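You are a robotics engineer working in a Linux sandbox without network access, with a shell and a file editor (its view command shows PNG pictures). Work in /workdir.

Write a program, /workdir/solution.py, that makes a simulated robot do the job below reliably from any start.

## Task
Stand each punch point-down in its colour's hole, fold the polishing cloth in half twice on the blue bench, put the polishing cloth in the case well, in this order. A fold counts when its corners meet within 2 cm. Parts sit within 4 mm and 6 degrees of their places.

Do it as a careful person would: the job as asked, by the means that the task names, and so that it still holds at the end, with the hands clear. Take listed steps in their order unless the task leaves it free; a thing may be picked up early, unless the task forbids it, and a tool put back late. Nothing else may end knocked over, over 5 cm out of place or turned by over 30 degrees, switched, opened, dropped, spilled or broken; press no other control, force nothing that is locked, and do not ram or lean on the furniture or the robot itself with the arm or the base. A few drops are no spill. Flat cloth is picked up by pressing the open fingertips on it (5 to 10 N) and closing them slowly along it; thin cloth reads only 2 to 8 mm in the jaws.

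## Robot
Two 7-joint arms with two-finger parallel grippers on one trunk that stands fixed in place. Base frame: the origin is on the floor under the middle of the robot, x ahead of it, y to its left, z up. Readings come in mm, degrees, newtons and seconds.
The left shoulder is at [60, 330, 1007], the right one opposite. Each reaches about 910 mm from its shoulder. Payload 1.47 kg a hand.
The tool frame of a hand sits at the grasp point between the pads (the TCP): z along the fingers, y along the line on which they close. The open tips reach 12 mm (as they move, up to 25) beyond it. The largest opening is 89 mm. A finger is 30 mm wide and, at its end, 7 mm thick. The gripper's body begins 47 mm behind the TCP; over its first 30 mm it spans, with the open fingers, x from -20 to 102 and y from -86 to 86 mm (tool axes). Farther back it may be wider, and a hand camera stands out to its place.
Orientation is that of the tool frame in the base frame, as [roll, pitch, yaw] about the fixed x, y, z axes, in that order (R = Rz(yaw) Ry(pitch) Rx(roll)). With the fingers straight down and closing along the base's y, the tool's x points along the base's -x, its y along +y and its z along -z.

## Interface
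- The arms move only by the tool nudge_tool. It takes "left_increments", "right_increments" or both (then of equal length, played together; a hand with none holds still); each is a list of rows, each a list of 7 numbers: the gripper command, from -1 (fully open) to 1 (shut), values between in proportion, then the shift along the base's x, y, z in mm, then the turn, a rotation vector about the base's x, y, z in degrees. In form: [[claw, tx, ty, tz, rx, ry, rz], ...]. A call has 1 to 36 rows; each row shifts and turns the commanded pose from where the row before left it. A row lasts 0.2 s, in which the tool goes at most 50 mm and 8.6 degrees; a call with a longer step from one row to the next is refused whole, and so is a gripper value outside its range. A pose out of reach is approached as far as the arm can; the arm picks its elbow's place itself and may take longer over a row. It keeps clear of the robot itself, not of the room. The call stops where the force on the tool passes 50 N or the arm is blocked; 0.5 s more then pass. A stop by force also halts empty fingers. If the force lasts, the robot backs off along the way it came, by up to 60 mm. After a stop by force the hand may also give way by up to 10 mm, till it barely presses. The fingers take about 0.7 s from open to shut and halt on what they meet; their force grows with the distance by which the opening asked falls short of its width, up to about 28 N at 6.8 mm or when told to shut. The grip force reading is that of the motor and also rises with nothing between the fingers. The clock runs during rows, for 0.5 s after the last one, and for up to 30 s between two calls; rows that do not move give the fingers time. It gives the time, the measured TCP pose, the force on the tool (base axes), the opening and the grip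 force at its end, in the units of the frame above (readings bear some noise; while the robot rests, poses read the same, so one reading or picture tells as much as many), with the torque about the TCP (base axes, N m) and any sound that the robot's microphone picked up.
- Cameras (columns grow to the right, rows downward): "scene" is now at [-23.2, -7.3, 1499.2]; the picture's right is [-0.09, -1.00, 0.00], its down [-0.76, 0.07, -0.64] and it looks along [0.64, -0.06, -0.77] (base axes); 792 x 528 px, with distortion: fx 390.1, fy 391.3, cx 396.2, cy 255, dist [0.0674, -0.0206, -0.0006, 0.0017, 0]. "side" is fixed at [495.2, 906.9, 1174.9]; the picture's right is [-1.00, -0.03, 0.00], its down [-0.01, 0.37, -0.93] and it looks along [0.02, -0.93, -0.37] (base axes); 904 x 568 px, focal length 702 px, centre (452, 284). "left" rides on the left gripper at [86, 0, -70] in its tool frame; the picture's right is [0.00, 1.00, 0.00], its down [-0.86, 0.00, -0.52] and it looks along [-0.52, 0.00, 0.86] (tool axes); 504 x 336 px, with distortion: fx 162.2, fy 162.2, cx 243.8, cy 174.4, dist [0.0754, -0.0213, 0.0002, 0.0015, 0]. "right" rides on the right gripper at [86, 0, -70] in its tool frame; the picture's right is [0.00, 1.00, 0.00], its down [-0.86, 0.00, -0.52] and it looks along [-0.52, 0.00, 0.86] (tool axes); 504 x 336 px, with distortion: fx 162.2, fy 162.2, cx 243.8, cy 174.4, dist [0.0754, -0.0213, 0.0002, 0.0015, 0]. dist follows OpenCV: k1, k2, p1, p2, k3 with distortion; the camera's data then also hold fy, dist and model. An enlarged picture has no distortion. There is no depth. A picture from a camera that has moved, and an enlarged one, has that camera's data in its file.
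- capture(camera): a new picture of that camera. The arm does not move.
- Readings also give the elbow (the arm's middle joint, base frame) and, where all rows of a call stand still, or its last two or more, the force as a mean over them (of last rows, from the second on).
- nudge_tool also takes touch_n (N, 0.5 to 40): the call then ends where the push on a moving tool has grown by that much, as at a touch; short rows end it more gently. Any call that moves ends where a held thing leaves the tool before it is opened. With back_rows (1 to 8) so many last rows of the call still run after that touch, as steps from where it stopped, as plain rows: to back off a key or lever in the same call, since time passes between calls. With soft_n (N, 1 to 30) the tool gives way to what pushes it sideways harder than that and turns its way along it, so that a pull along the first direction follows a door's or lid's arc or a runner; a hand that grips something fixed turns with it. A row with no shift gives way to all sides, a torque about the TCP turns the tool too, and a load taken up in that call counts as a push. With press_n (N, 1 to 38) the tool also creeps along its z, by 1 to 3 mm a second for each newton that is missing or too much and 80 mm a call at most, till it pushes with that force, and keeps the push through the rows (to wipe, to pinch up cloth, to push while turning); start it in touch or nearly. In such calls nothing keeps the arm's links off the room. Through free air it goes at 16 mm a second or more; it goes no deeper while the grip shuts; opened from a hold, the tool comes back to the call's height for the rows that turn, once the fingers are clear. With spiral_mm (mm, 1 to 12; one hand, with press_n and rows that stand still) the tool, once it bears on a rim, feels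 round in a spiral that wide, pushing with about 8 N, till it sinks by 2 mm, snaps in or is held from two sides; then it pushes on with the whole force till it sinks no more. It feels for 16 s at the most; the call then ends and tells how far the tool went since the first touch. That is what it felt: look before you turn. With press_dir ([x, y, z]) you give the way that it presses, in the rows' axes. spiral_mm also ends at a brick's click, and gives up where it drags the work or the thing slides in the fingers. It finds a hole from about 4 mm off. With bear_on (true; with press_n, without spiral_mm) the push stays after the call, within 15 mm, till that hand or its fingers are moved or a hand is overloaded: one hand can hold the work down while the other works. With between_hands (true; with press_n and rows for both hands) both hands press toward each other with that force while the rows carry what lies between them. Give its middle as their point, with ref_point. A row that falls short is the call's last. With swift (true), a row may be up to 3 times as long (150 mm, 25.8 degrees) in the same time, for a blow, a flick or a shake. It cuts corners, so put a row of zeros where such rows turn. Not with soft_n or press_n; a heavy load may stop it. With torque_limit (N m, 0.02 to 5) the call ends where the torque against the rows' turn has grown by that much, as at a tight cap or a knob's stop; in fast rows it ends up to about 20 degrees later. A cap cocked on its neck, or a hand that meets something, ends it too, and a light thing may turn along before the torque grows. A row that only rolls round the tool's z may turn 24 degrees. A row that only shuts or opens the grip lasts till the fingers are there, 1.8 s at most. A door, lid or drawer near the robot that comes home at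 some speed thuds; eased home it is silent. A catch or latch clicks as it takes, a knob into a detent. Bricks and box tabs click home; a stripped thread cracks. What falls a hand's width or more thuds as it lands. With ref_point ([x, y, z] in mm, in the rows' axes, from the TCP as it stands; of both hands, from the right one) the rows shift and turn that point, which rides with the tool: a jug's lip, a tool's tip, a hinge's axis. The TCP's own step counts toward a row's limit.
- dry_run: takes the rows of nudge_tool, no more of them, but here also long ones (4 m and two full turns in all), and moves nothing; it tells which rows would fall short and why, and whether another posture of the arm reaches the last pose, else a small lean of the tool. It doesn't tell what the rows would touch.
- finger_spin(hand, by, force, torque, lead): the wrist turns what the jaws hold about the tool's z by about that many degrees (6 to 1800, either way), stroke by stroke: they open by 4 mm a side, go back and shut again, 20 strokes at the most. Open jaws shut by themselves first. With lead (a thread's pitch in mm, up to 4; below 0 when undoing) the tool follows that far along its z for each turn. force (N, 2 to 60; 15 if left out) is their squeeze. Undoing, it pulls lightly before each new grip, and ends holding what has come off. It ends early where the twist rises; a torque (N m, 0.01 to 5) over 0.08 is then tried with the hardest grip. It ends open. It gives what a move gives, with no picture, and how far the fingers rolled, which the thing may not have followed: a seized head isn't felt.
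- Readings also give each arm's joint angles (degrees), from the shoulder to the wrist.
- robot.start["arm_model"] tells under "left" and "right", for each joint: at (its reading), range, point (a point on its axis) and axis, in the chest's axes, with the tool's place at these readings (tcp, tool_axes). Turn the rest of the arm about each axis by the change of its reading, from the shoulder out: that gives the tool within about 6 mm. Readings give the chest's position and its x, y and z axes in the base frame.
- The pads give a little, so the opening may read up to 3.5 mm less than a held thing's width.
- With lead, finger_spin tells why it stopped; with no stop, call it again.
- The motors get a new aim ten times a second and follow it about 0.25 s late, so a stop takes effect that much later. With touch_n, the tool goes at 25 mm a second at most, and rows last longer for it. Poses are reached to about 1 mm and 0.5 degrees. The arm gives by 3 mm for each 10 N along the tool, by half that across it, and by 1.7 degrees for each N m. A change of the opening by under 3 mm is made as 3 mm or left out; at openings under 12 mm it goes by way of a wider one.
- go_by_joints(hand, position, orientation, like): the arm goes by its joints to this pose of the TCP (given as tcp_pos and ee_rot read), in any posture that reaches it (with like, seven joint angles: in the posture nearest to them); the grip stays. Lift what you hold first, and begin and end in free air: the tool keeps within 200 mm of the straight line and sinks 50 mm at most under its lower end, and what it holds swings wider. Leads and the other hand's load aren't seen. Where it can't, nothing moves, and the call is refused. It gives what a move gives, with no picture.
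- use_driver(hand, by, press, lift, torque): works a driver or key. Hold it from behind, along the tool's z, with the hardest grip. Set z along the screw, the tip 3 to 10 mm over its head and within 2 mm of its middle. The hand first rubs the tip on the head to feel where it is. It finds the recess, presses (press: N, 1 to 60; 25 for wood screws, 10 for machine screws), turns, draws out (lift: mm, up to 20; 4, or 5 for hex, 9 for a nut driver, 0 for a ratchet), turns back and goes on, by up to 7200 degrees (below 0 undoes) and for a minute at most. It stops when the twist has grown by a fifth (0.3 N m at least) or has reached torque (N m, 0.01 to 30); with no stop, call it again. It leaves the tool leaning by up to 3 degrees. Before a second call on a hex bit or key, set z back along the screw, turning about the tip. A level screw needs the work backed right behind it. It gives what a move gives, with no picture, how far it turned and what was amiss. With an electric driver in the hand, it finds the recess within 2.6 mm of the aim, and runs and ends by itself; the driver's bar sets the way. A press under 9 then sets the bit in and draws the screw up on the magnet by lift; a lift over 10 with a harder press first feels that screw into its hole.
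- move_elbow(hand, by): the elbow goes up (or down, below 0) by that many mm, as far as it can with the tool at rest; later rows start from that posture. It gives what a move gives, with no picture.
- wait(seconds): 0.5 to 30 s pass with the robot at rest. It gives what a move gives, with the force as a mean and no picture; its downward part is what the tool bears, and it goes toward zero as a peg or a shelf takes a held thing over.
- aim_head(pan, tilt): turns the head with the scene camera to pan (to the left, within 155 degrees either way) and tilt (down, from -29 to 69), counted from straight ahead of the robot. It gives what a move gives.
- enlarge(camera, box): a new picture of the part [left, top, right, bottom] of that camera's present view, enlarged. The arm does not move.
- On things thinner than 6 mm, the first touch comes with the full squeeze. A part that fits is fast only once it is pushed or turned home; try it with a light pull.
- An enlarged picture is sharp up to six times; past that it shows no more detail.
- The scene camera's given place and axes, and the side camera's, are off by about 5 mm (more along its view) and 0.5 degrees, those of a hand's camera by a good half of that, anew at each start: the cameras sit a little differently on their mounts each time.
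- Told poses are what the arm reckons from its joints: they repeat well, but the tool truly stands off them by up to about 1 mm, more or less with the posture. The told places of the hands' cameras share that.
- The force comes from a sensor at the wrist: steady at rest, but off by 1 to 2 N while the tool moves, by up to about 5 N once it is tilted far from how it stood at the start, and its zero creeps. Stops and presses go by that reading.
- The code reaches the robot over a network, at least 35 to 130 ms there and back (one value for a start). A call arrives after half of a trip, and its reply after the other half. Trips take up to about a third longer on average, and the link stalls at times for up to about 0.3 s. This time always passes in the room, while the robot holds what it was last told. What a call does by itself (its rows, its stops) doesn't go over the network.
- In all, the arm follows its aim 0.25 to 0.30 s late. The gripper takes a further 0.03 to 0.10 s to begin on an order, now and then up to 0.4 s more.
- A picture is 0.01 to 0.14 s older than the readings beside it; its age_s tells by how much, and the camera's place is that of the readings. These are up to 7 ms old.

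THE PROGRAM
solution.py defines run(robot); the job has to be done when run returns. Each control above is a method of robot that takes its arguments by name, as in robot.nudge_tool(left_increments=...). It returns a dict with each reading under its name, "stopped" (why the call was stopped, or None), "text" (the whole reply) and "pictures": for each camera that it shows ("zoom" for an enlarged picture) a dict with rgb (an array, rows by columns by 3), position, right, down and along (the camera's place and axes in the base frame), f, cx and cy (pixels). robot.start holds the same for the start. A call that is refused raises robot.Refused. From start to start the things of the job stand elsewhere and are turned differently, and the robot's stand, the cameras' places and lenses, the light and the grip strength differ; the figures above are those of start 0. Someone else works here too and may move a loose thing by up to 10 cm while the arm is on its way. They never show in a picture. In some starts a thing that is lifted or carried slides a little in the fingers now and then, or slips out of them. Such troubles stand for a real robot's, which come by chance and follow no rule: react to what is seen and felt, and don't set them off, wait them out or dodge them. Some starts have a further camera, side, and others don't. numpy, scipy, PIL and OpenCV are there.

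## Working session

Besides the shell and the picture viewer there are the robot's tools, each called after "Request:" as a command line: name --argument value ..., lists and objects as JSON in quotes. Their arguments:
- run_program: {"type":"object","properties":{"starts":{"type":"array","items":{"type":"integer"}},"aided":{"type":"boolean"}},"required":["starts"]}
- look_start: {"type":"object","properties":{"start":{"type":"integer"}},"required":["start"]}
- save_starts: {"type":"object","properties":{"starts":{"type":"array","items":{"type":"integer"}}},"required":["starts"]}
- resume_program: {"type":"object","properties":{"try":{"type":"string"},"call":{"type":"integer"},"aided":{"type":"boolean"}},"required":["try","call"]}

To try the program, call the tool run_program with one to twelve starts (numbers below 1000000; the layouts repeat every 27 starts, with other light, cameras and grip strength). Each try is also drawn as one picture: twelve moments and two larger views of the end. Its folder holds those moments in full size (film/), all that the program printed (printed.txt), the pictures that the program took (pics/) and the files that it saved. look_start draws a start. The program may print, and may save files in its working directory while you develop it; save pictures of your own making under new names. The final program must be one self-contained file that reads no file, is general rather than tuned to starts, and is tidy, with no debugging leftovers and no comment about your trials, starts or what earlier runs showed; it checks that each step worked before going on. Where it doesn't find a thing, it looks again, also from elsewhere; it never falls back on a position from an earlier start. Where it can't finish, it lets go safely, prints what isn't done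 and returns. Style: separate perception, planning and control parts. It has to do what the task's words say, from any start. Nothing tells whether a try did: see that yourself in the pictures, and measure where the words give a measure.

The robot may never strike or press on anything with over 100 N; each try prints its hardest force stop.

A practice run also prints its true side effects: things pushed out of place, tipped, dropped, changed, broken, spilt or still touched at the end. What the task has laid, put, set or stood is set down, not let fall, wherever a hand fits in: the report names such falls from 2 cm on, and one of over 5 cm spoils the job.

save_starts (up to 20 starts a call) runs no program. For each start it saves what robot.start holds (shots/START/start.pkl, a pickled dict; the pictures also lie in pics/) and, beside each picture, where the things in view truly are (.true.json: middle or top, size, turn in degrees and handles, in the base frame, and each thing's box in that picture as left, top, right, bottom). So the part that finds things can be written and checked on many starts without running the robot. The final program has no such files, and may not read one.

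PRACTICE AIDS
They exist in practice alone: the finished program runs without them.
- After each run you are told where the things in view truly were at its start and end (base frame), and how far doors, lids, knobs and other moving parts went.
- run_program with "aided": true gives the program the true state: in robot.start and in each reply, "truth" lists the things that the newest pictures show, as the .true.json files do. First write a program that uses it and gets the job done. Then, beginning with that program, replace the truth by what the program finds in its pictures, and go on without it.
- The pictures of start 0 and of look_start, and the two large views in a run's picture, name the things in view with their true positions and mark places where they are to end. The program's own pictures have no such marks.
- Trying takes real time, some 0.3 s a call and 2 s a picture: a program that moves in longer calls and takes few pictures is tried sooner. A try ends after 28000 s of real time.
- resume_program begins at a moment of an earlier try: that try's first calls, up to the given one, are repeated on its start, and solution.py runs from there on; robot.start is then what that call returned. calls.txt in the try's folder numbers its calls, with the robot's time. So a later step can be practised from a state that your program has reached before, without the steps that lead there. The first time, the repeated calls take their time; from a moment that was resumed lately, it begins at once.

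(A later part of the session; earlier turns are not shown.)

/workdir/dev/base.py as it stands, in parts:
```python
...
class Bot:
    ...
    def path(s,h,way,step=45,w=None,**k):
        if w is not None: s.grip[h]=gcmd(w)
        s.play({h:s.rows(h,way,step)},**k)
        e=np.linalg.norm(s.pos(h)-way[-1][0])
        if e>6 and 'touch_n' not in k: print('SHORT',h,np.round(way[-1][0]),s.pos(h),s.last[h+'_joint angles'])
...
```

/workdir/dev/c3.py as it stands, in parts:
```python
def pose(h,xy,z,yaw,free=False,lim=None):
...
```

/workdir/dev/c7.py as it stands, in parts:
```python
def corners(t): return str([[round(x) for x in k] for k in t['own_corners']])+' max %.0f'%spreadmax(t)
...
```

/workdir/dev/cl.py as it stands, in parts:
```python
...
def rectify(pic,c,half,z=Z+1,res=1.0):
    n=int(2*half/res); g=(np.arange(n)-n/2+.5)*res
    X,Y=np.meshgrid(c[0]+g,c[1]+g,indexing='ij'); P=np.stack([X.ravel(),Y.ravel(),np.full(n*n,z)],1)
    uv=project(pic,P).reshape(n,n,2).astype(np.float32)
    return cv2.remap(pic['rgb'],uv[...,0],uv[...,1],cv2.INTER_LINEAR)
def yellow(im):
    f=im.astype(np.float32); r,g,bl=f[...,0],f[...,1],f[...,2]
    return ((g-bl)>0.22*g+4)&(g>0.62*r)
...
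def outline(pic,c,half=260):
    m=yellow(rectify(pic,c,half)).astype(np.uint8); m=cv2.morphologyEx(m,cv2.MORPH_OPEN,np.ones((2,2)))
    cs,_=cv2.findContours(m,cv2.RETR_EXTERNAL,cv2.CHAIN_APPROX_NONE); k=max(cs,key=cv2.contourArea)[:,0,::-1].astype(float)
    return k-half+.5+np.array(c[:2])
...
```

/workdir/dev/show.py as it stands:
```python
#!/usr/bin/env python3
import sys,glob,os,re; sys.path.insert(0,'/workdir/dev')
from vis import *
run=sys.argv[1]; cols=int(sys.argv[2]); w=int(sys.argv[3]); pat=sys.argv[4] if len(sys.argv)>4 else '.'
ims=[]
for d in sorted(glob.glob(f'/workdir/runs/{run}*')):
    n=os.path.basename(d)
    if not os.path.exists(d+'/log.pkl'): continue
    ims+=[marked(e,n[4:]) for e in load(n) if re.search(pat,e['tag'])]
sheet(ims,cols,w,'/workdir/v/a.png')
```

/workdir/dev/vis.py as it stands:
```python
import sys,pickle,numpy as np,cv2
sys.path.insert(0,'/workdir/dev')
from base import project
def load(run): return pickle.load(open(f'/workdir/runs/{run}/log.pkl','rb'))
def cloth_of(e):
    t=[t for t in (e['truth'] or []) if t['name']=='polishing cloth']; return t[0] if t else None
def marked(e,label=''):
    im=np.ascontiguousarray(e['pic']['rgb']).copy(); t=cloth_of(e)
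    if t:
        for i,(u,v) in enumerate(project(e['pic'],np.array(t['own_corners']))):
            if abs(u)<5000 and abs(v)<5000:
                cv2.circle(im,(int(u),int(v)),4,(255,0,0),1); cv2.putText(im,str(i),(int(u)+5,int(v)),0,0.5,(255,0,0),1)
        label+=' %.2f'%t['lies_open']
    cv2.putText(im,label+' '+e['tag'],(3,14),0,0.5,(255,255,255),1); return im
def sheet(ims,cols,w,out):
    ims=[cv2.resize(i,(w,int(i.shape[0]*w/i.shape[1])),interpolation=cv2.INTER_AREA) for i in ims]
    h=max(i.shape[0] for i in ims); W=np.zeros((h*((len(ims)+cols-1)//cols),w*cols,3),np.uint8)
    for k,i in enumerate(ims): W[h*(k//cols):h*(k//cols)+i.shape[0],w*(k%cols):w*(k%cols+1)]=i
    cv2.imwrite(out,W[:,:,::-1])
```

View /workdir/v/a.png

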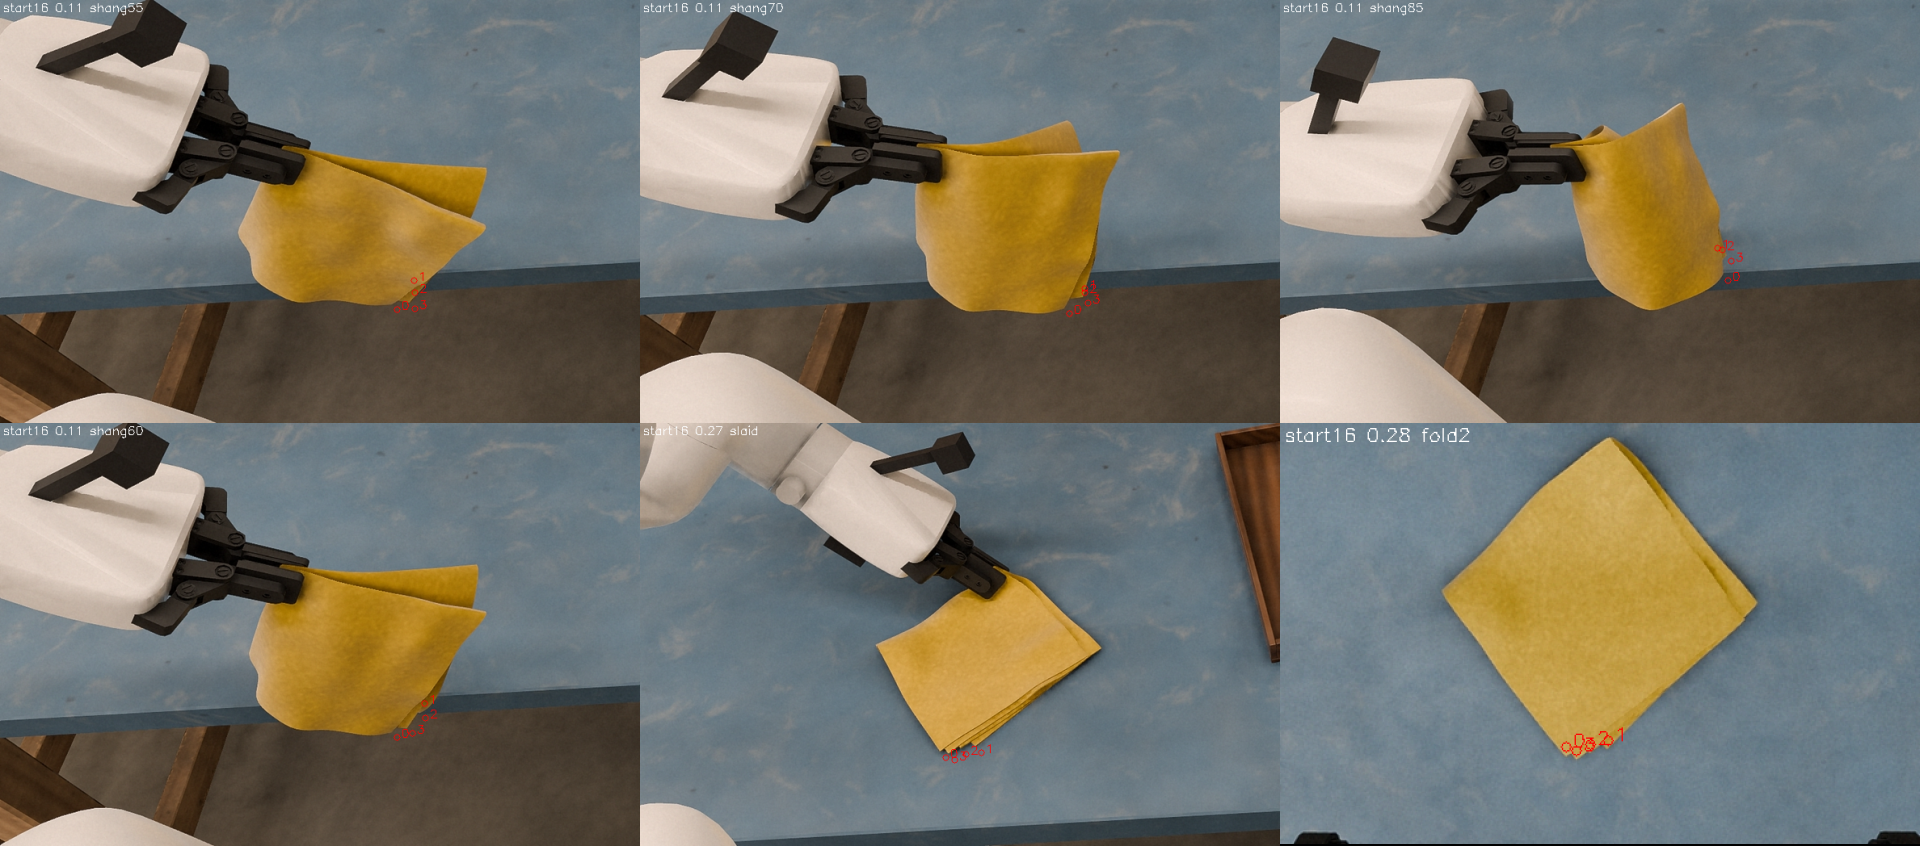

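```bash
cd /workdir; python3 dev/show.py 015 6 330 'start|drag1|station|hang$|wipe'; python3 - <<'E'
import json,glob,numpy as np
for s in (0,27,1,28,2,29,3,30,4,31):
    T={}
    for f in glob.glob(f'/workdir/shots/{s}/pics/*scene*.true.json'):
        d=json.load(open(f)); d=d if isinstance(d,list) else d.get('things',d)
        for t in d: T[t['name']]=t
    print(s,T['gift case']['centre'],T['polishing cloth']['own_corners'])
E
grep -h wiper runs/015*/printed.txt | sed 's/np.float64//g'
```

```text
0 [584.0, 55.0, 771.0] [[617.0, 404.0, 741.0], [651.0, 302.0, 760.0], [620.0, 237.0, 741.0], [488.0, 411.0, 741.0]]
27 [584.0, 55.0, 771.0] [[617.0, 404.0, 741.0], [651.0, 302.0, 760.0], [620.0, 237.0, 741.0], [488.0, 411.0, 741.0]]
1 [700.0, -64.0, 771.0] [[506.0, 284.0, 741.0], [586.0, 242.0, 741.0], [605.0, 127.0, 741.0], [384.0, 217.0, 741.0]]
28 [700.0, -64.0, 771.0] [[506.0, 284.0, 741.0], [586.0, 242.0, 741.0], [605.0, 127.0, 741.0], [384.0, 217.0, 741.0]]
2 [633.0, -26.0, 771.0] [[589.0, 382.0, 743.0], [674.0, 358.0, 743.0], [694.0, 243.0, 741.0], [455.0, 275.0, 741.0]]
29 [633.0, -26.0, 771.0] [[589.0, 382.0, 743.0], [674.0, 358.0, 743.0], [694.0, 243.0, 741.0], [455.0, 275.0, 741.0]]
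3 [640.0, -72.0, 771.0] [[563.0, 316.0, 741.0], [599.0, 234.0, 776.0], [597.0, 149.0, 741.0], [429.0, 305.0, 741.0]]
30 [640.0, -72.0, 771.0] [[563.0, 316.0, 741.0], [599.0, 234.0, 776.0], [597.0, 149.0, 741.0], [429.0, 305.0, 741.0]]
4 [707.0, -45.0, 771.0] [[582.0, 327.0, 741.0], [636.0, 254.0, 741.0], [591.0, 130.0, 741.0], [428.0, 316.0, 741.0]]
31 [707.0, -45.0, 771.0] [[582.0, 327.0, 741.0], [636.0, 254.0, 741.0], [591.0, 130.0, 741.0], [428.0, 316.0, 741.0]]
wiper 0 [(251, (-0.1), -3.6), (259, (0.2), -4.8), (267, (0.6), -4.9)]
wiper 0 [(250, (0.5), -7.3), (258, (1.3), -8.1), (266, (0.6), -7.5)]
wiper -31 [(198, (0.0), -6.6), (206, (0.6), -6.4), (214, (-1.7), -0.9), (222, (-1.9), -0.7), (230, (-1.8), -2.0), (238, (-1.4), -0.6), (246, (-1.9), -2.6), (254, (-1.9), -1.4), (262, (-2.1), -2.0), (270, (-2.3), -1.6)]
wiper -4 [(221, (-0.5), -3.0), (229, (-0.9), -3.5), (237, (-1.0), -2.2), (245, (0.4), -4.5), (253, (0.4), -5.9), (261, (-1.8), -1.4), (269, (-2.2), -1.3)]
wiper -17 []
wiper -69 [(119, (-4.7), -0.3), (127, (-4.6), 0.3), (135, (-4.7), -0.2), (143, (-4.5), -0.5), (151, (-4.5), 0.1), (159, (-4.5), 0.2), (167, (-4.6), -0.5), (175, (-4.5), -0.4), (183, (-4.4), -0.1), (191, (-4.5), -0.3), (199, (-4.4), 0.0), (207, (-4.4), -0.1), (215, (-4.5), -0.2), (223, (-4.6), -0.2), (231, (-4.4), -0.3), (239, (-4.4), -0.1), (247, (-4.4), -0.3), (255, (-4.3), -0.3), (263, (-4.5), -0.4)]
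wiper -65 [(109, (8.3), -0.1)]
wiper 168 [(230, (0.1), -2.4), (238, (-0.1), -2.7), (246, (-0.4), -2.2), (254, (0.3), -3.3), (262, (0.4), -3.3), (270, (1.6), -4.2)]
```

View /workdir/v/a.png

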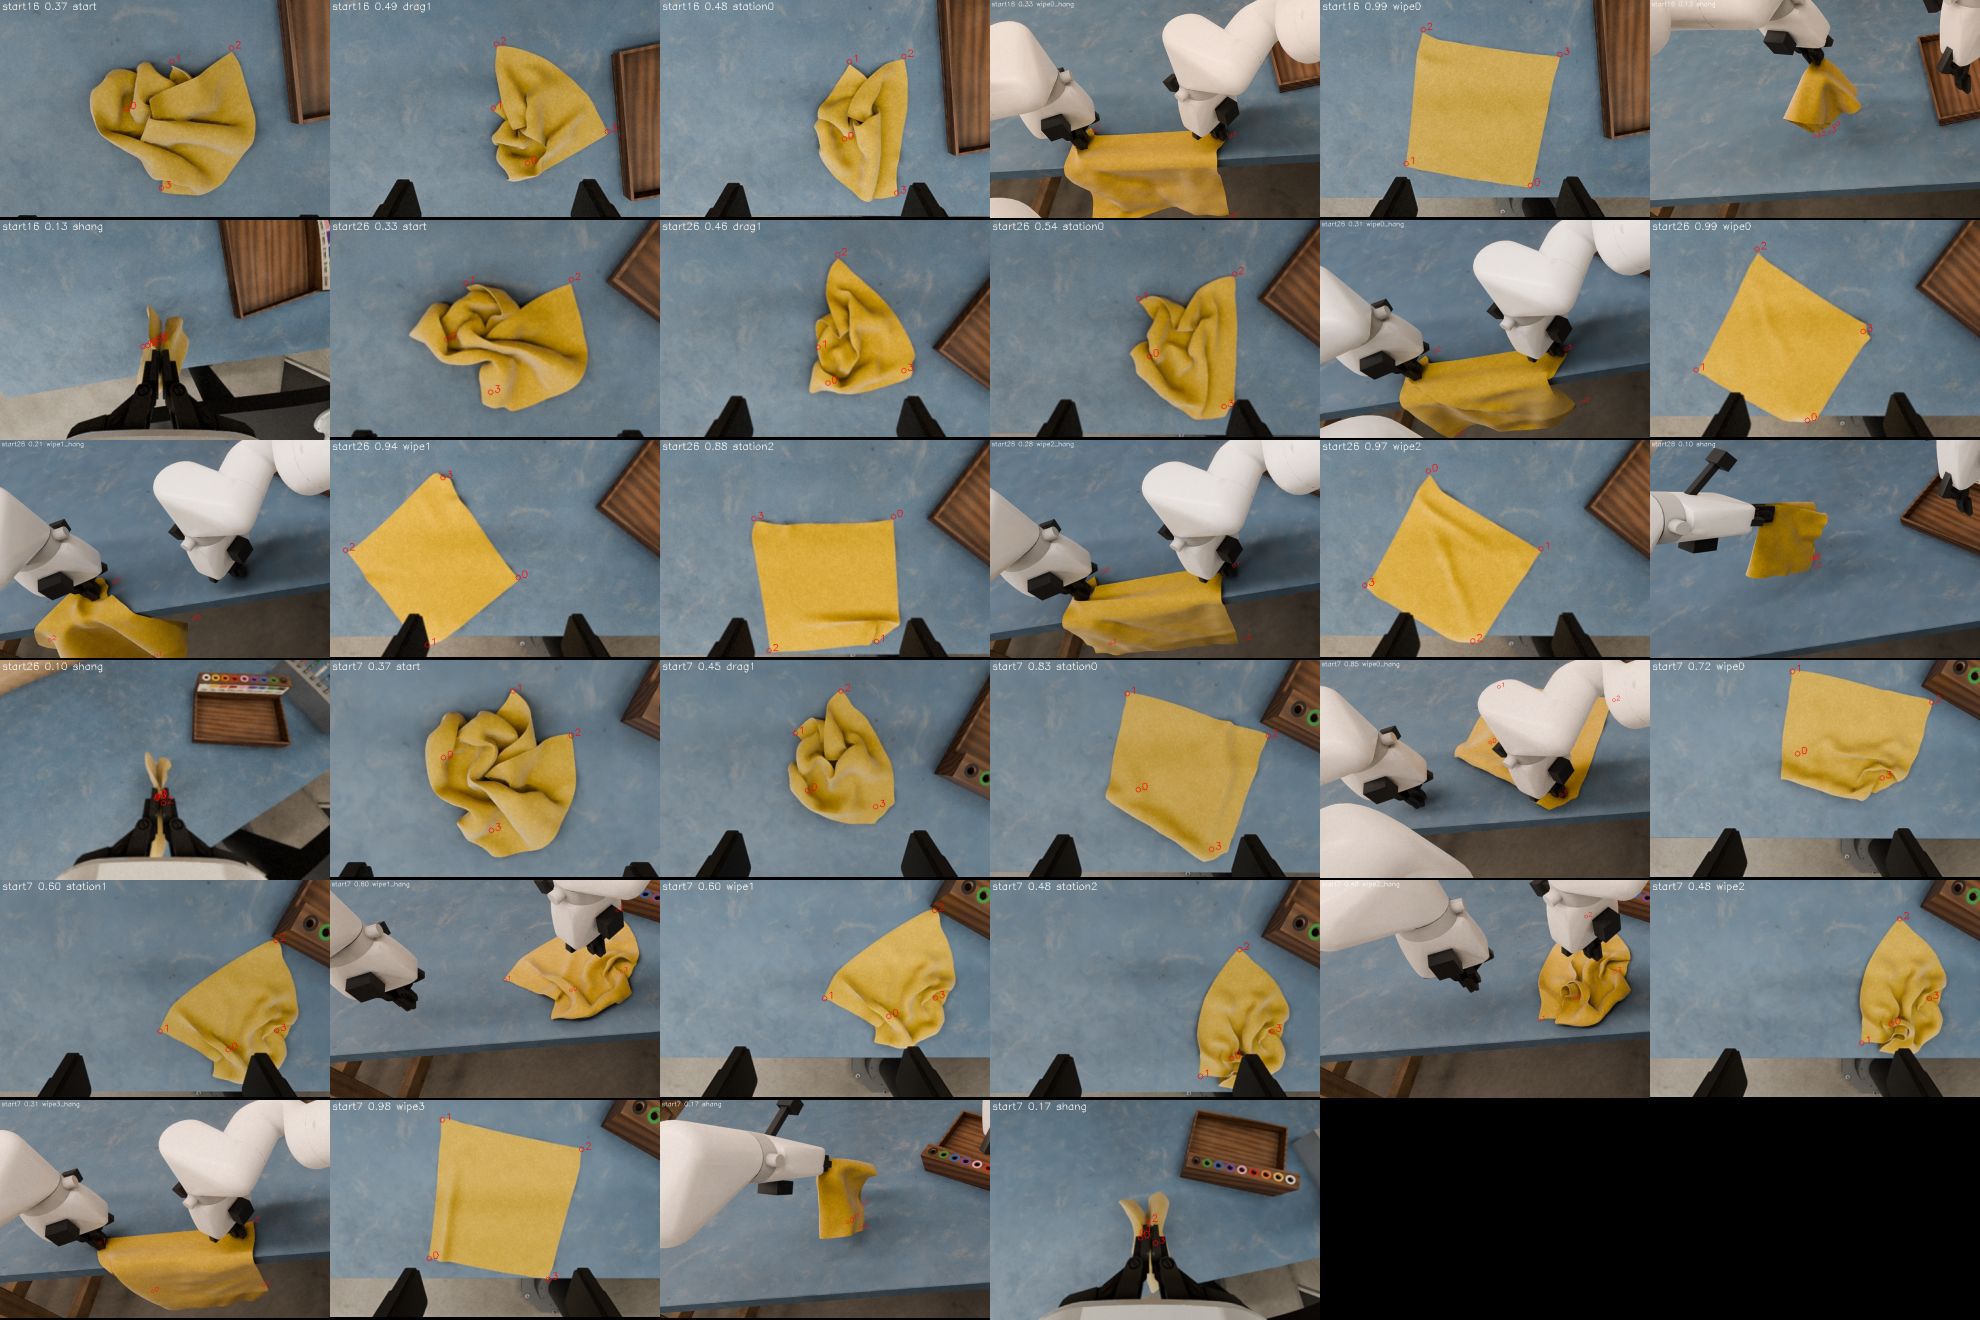

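```bash
cd /workdir; python3 - <<'E'
import sys,json,glob,pickle; sys.path.insert(0,'dev')
from vis import *
exec(open('dev/base.py').read()); exec(open('dev/cl.py').read())
ims=[]
for s in range(27):
    st=pickle.load(open(f'shots/{s}/start.pkl','rb')); T={}
    for f in glob.glob(f'/workdir/shots/{s}/pics/*scene*.true.json'):
        d=json.load(open(f)); d=d if isinstance(d,list) else d.get('things',d)
        for t in d: T[t['name']]=t
    t=T['polishing cloth']; c=t['centre']; best=None
    for k in('left','scene'):
        im=rectify(st['pictures'][k],c,160,z=750); a=yellow(im).sum()*(1.15 if k=='left' else 1)
        if best is None or a>best[0]: best=(a,im)
    im=np.ascontiguousarray(best[1][::-1,::-1])
    for i,k in enumerate(t['own_corners']):
        u,v=int(160-(k[1]-c[1])),int(160-(k[0]-c[0])); cv2.circle(im,(u,v),4,(255,0,0) if k[2]<744 else (255,255,255),1); cv2.putText(im,str(i),(u+5,v),0,.5,(255,0,0),1)
    cv2.putText(im,str(s),(3,14),0,.5,(255,255,255),1); ims.append(im)
sheet(ims,7,280,'v/a.png')
E
```

```text
(no output)
```

View /workdir/v/a.png

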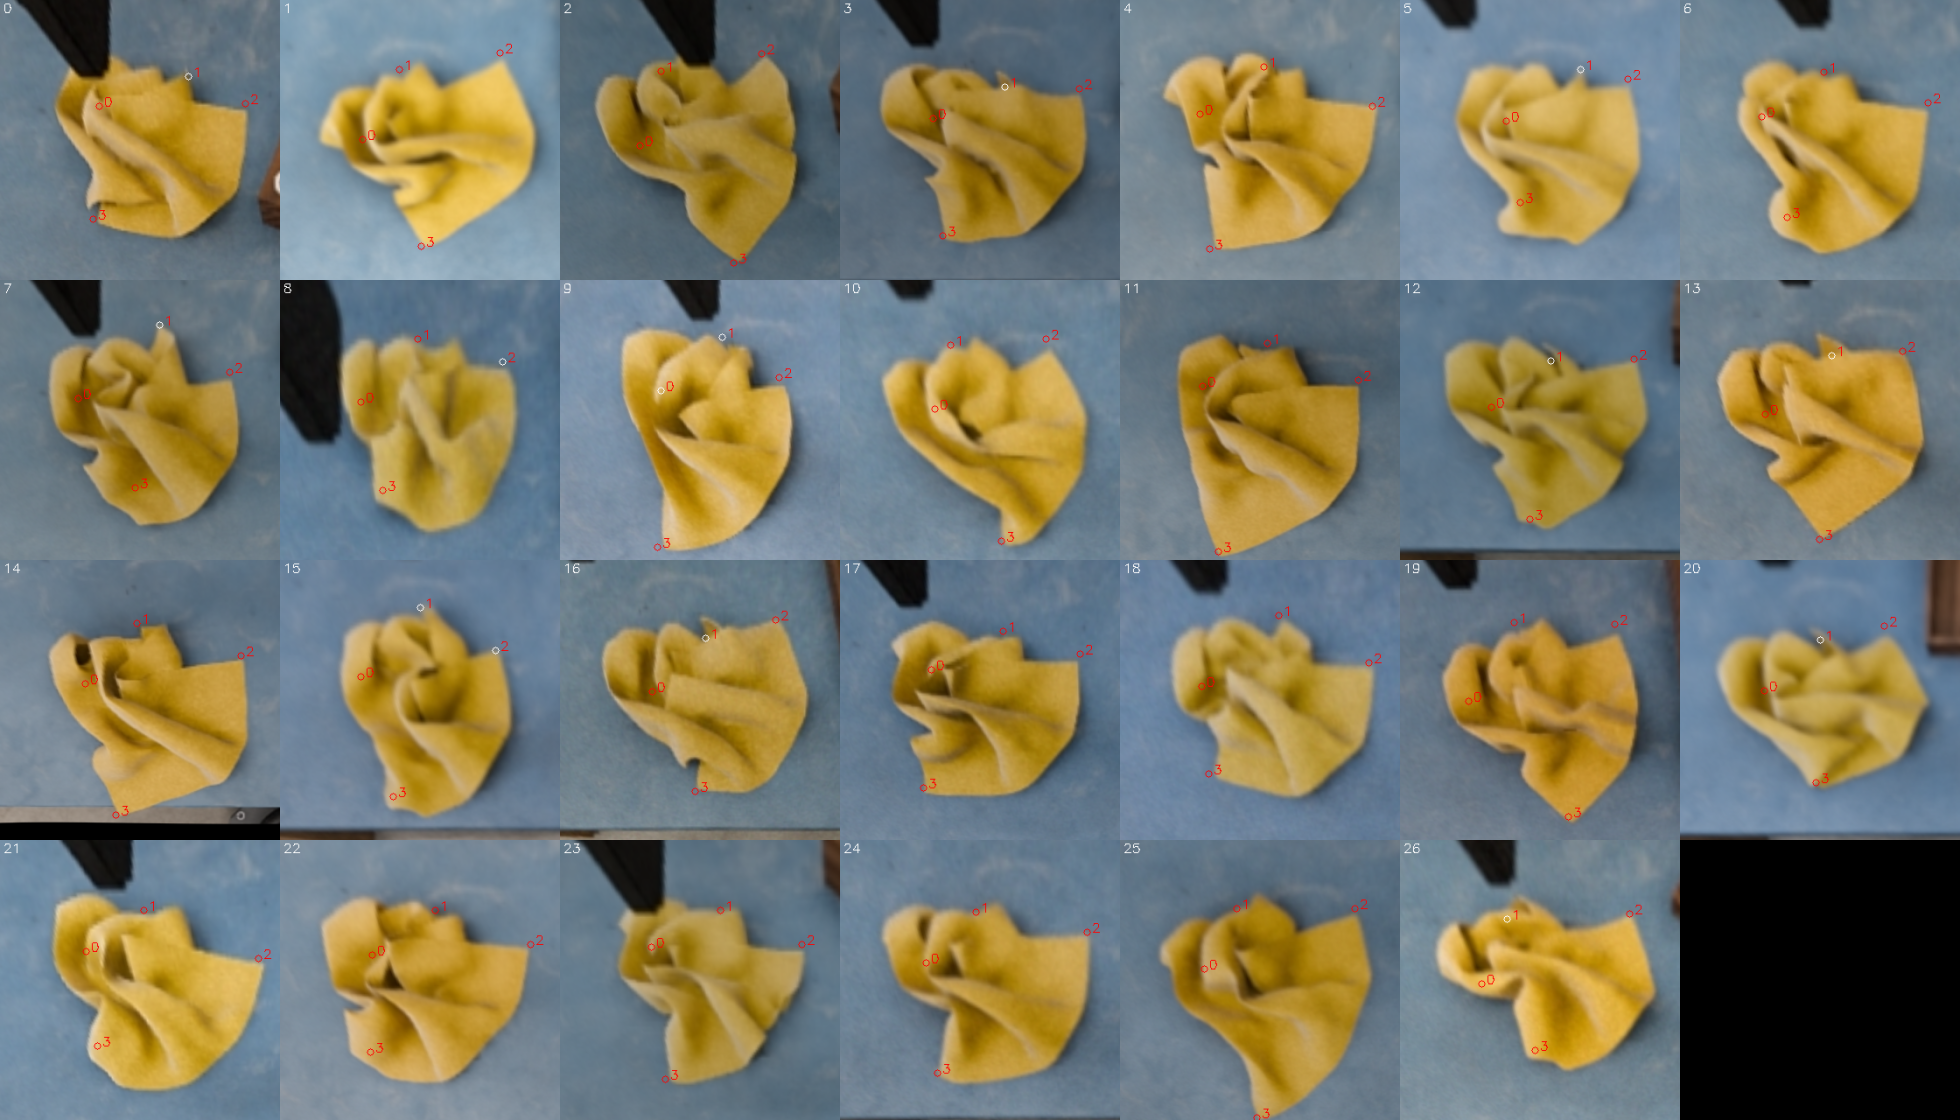

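```bash
mkdir -p /workdir/src; cd /workdir; cat > src/10_geometry.py <<'E'
"""Punches into their holes, then the polishing cloth folded twice and laid in the case well.

Units are mm, degrees and newtons; places are in the robot's base frame.
The file has four parts: geometry, perception, planning and control.
"""
from collections import namedtuple
from itertools import combinations

import cv2
import numpy as np
from scipy import ndimage, optimize
from scipy.spatial.transform import Rotation

LEFT, RIGHT = "left", "right"
SHOULDER = {LEFT: np.array([60.0, 330.0, 1007.0]), RIGHT: np.array([60.0, -330.0, 1007.0])}
OPEN = 89.0                 # widest opening of the jaws
TIP = 25.0                  # the shut fingertips stand this far beyond the TCP
CAMERA_IN_TOOL = np.array([86.0, 0.0, -70.0])
DOWN = [0.0, 0.0, -1.0]

BENCH_Z = 740.0
CLOTH_SIDE = 300.0


# ----------------------------------------------------------------------------------------------
# Geometry
# ----------------------------------------------------------------------------------------------

Pose = namedtuple("Pose", "p R")


def unit(angle):
    return np.array([np.cos(np.radians(angle)), np.sin(np.radians(angle))])


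def bearing(v):
    return float(np.degrees(np.arctan2(v[1], v[0])))


def wrap(angle, period=360.0):
    return (angle + period / 2) % period - period / 2


def nearest(angle, to, period):
    """The angle, changed by whole periods so that it lies closest to `to`."""
    return to + wrap(angle - to, period)


def length(v):
    return float(np.linalg.norm(v))


def at_height(xy, z):
    xy = np.asarray(xy, float)[..., :2]
    return np.concatenate([xy, np.broadcast_to(z, xy.shape[:-1])[..., None]], -1)


def circle(centre, radius, z, count=8):
    return at_height(np.asarray(centre)[:2] + radius * unit(np.arange(count) * 360 / count).T, z)


def turn(axis, angle):
    return Rotation.from_euler(axis, angle, degrees=True).as_matrix()


def pointing_down(yaw, pitch=0.0, roll=0.0):
    """Tool axes with the camera side toward `yaw`; the fingers lean toward that side by `pitch`
    and toward yaw + 90 by `roll`."""
    return turn("z", yaw) @ turn("x", roll) @ turn("y", -pitch) @ np.diag([1.0, -1.0, -1.0])


def yaw_of(R):
    return float(np.degrees(np.arctan2(R[0, 1], -R[1, 1])))


def lean_of(R):
    return float(np.degrees(np.arccos(np.clip(-R[2, 2], -1, 1))))


def azimuth(hand, point):
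    return bearing(np.asarray(point)[:2] - SHOULDER[hand][:2])


def tip_pose(xy, height, R):
    """The pose that puts the shut fingertips at xy, `height` above the bench."""
    return Pose(at_height(xy, BENCH_Z + height) - TIP * R[:, 2], R)


def tip_of(pose):
    return pose.p + TIP * pose.R[:, 2]


def tip_reach(opening):
    """How far the fingertips stand beyond the TCP at this opening; they swing on 55 mm links."""
    return np.sqrt(55.0 ** 2 - (opening / 2 - 9.0) ** 2) - 30.0


E
cat > src/20_camera.py <<'E'
# ----------------------------------------------------------------------------------------------
# Perception: pictures in, places out
# ----------------------------------------------------------------------------------------------

class Picture:
    """A picture with its camera."""

    def __init__(self, data):
        self.rgb = np.asarray(data["rgb"])
        self.position = np.array(data["position"], float)
        self.axes = np.array([data["right"], data["down"], data["along"]], float)
        self.focal = np.array([data["f"], data.get("fy") or data["f"]], float)
        self.centre = np.array([data["cx"], data["cy"]], float)
        self.dist = data.get("dist")
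        self.size = np.array(self.rgb.shape[1::-1])

    def project(self, points):
        local = (np.asarray(points, float) - self.position) @ self.axes.T
        depth = np.maximum(local[..., 2], 1e-3)
        x, y = local[..., 0] / depth, local[..., 1] / depth
        if self.dist is not None:
            k1, k2, p1, p2, k3 = self.dist
            r = np.minimum(x * x + y * y, 4.0)
            gain = 1 + k1 * r + k2 * r ** 2 + k3 * r ** 3
            x, y = (x * gain + 2 * p1 * x * y + p2 * (r + 2 * x * x),
                    y * gain + p1 * (r + 2 * y * y) + 2 * p2 * x * y)
        return np.stack([x, y], -1) * self.focal + self.centre

    def sample(self, points):
        """Colours at a grid of points in space; black outside the picture."""
        uv = np.clip(self.project(points), -9, 9999).astype(np.float32)
        return cv2.remap(self.rgb, uv[..., 0], uv[..., 1], cv2.INTER_LINEAR).astype(np.float32)


class TopView:
    """A picture redrawn on a level plane: rows run along x, columns along y."""

    def __init__(self, picture, centre, half, z, cell=1.0):
        count = int(2 * half / cell)
        self.cell = cell
        self.origin = np.asarray(centre, float)[:2] - (count - 1) * cell / 2
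        self.xy = self.origin + cell * np.stack(np.indices((count, count)), -1)
        self.rgb = picture.sample(at_height(self.xy, z))

    def contour(self, mask):
        """Counter-clockwise outline of the largest patch in the mask, or None."""
        found, _ = cv2.findContours(mask.astype(np.uint8), cv2.RETR_EXTERNAL, cv2.CHAIN_APPROX_NONE)
        if not found:
            return None
        points = self.origin + self.cell * max(found, key=cv2.contourArea)[:, 0, ::-1]
        return points if cv2.contourArea(points.astype(np.float32), True) > 0 else points[::-1]


E
cat > src/30_cloth_seen.py <<'E'
def is_cloth(rgb):
    r, g, b = np.moveaxis(cv2.GaussianBlur(rgb, (0, 0), 0.7), -1, 0)
    return (g - b > 0.25 * g + 4) & (g > 0.62 * r)


Corner = namedtuple("Corner", "point inward index doubt")


class Outline:
    """The cloth's silhouette on the bench, as counter-clockwise points 1 mm apart."""

    def __init__(self, contour):
        smooth = ndimage.gaussian_filter1d(contour, 1.2, axis=0, mode="wrap")
        closed = np.vstack([smooth, smooth[:1]])
        run = np.r_[0, np.cumsum(np.linalg.norm(np.diff(closed, axis=0), axis=1))]
        steps = np.arange(0, run[-1], 1.0)
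        self.points = np.stack([np.interp(steps, run, closed[:, i]) for i in (0, 1)], 1)
        moments = cv2.moments(self.points.astype(np.float32))
        self.area = moments["m00"]
        self.centre = np.array([moments["m10"], moments["m01"]]) / self.area
        self.corners = self._corners()

    def arc(self, start, stop):
        return self.points.take(np.arange(start, stop), axis=0, mode="wrap")

    def _turning(self, span):
        ahead = np.roll(self.points, -span, 0) - self.points
        behind = self.points - np.roll(self.points, span, 0)
        return wrap(np.degrees(np.arctan2(*ahead.T[::-1]) - np.arctan2(*behind.T[::-1])))

    def _corners(self):
        """Convex bends of the outline. A real corner of the cloth is a crisp right angle with
        straight sides; `doubt` grows as a bend departs from that."""
        fine, medium, coarse = self._turning(8), self._turning(22), self._turning(45)
        strength = fine + medium
        peaks = (strength == ndimage.maximum_filter1d(strength, 41, mode="wrap")) & (medium > 28)
        found = []
        for i in np.flatnonzero(peaks):
            ends = self.arc(i - 25, i + 26)[[0, -1]]
            chord = bearing(ends[1] - ends[0])
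            doubt = (0.4 * abs(fine[i] - 82) + 0.4 * abs(medium[i] - 87) + 0.3 * abs(coarse[i] - 89))
            found.append(Corner(self.points[i], chord + 90, int(i), float(doubt)))
        return found

    def depth(self, point):
        """How far inside the outline the point lies."""
        return cv2.pointPolygonTest(self.points.astype(np.float32), tuple(map(float, point)), True)


def find_cloth(picture, around, half, hidden=None):
    """Outline of the cloth near `around`; `hidden` masks places where yellow is not the cloth."""
    view = TopView(picture, around, half, BENCH_Z + 2, cell=max(0.5, half / 400))
    mask = is_cloth(view.rgb)
    if hidden is not None:
        mask &= ~hidden(view.xy)
    contour = view.contour(ndimage.binary_opening(mask, iterations=1))
    if contour is None or cv2.contourArea(contour.astype(np.float32)) < 0.05 * CLOTH_SIDE ** 2:
        return None
    return Outline(contour)


E
cat > dev/t_corner.py <<'E'
import sys,glob,os,re,pickle; sys.path.insert(0,'dev')
for f in sorted(glob.glob('src/[123]*.py')): exec(open(f).read())
from vis import load,cloth_of,sheet
ims=[]; T=[];F=[]
for d in sorted(glob.glob('runs/0[01]*')):
    if not os.path.exists(d+'/log.pkl') or int(d[5:8])<7: continue
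    for e in load(d[5:]):
        if not re.match(r'(start|drag\d|station\d|wipe\d|flat)$',e['tag']): continue
        t=cloth_of(e); p=Picture(e['pic']); o=find_cloth(p,t['centre'],300)
        if o is None: print('none',d,e['tag']); continue
        K=np.array(t['own_corners']); im=np.ascontiguousarray(p.rgb).copy()
        for c in o.corners:
            dist=np.linalg.norm(K[:,:2]-c.point,axis=1); (T if dist.min()<9 and K[dist.argmin(),2]<750 else F).append(c.doubt)
            u,v=p.project(at_height(c.point,742)).astype(int); col=(0,255,0) if dist.min()<9 else (255,0,0)
            cv2.putText(im,'%d'%c.doubt,(u,v),0,.7,col,2)
        if e['tag'] in('start','drag1','station0'): ims.append(im)
        if t['lies_open']>.97: print(d,e['tag'],t['lies_open'],round(o.area**.5),[round(length(a.point-b.point)) for a,b in zip(o.corners,o.corners[1:]+o.corners[:1])])
print(np.percentile(T,[10,50,75,90,97]),len(T)); print(np.percentile(F,[0,1,3,10,25,50]),len(F))
sheet(ims[-24:],6,330,'v/a.png')
E
python3 dev/t_corner.py
```

```text
runs/015_start16 wipe0 0.99 291 [294, 283, 288, 294]
runs/015_start26 wipe0 0.99 286 [229, 31, 265, 289, 234, 69]
runs/015_start7 wipe3 0.98 290 [290, 286, 292, 281]
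[ 2.98758552  7.03454808 11.00831822 18.61167597 24.86389033] 120
[ 1.16287972  3.7045358   5.60578861 13.62381104 27.29868501 41.25322377] 356
```

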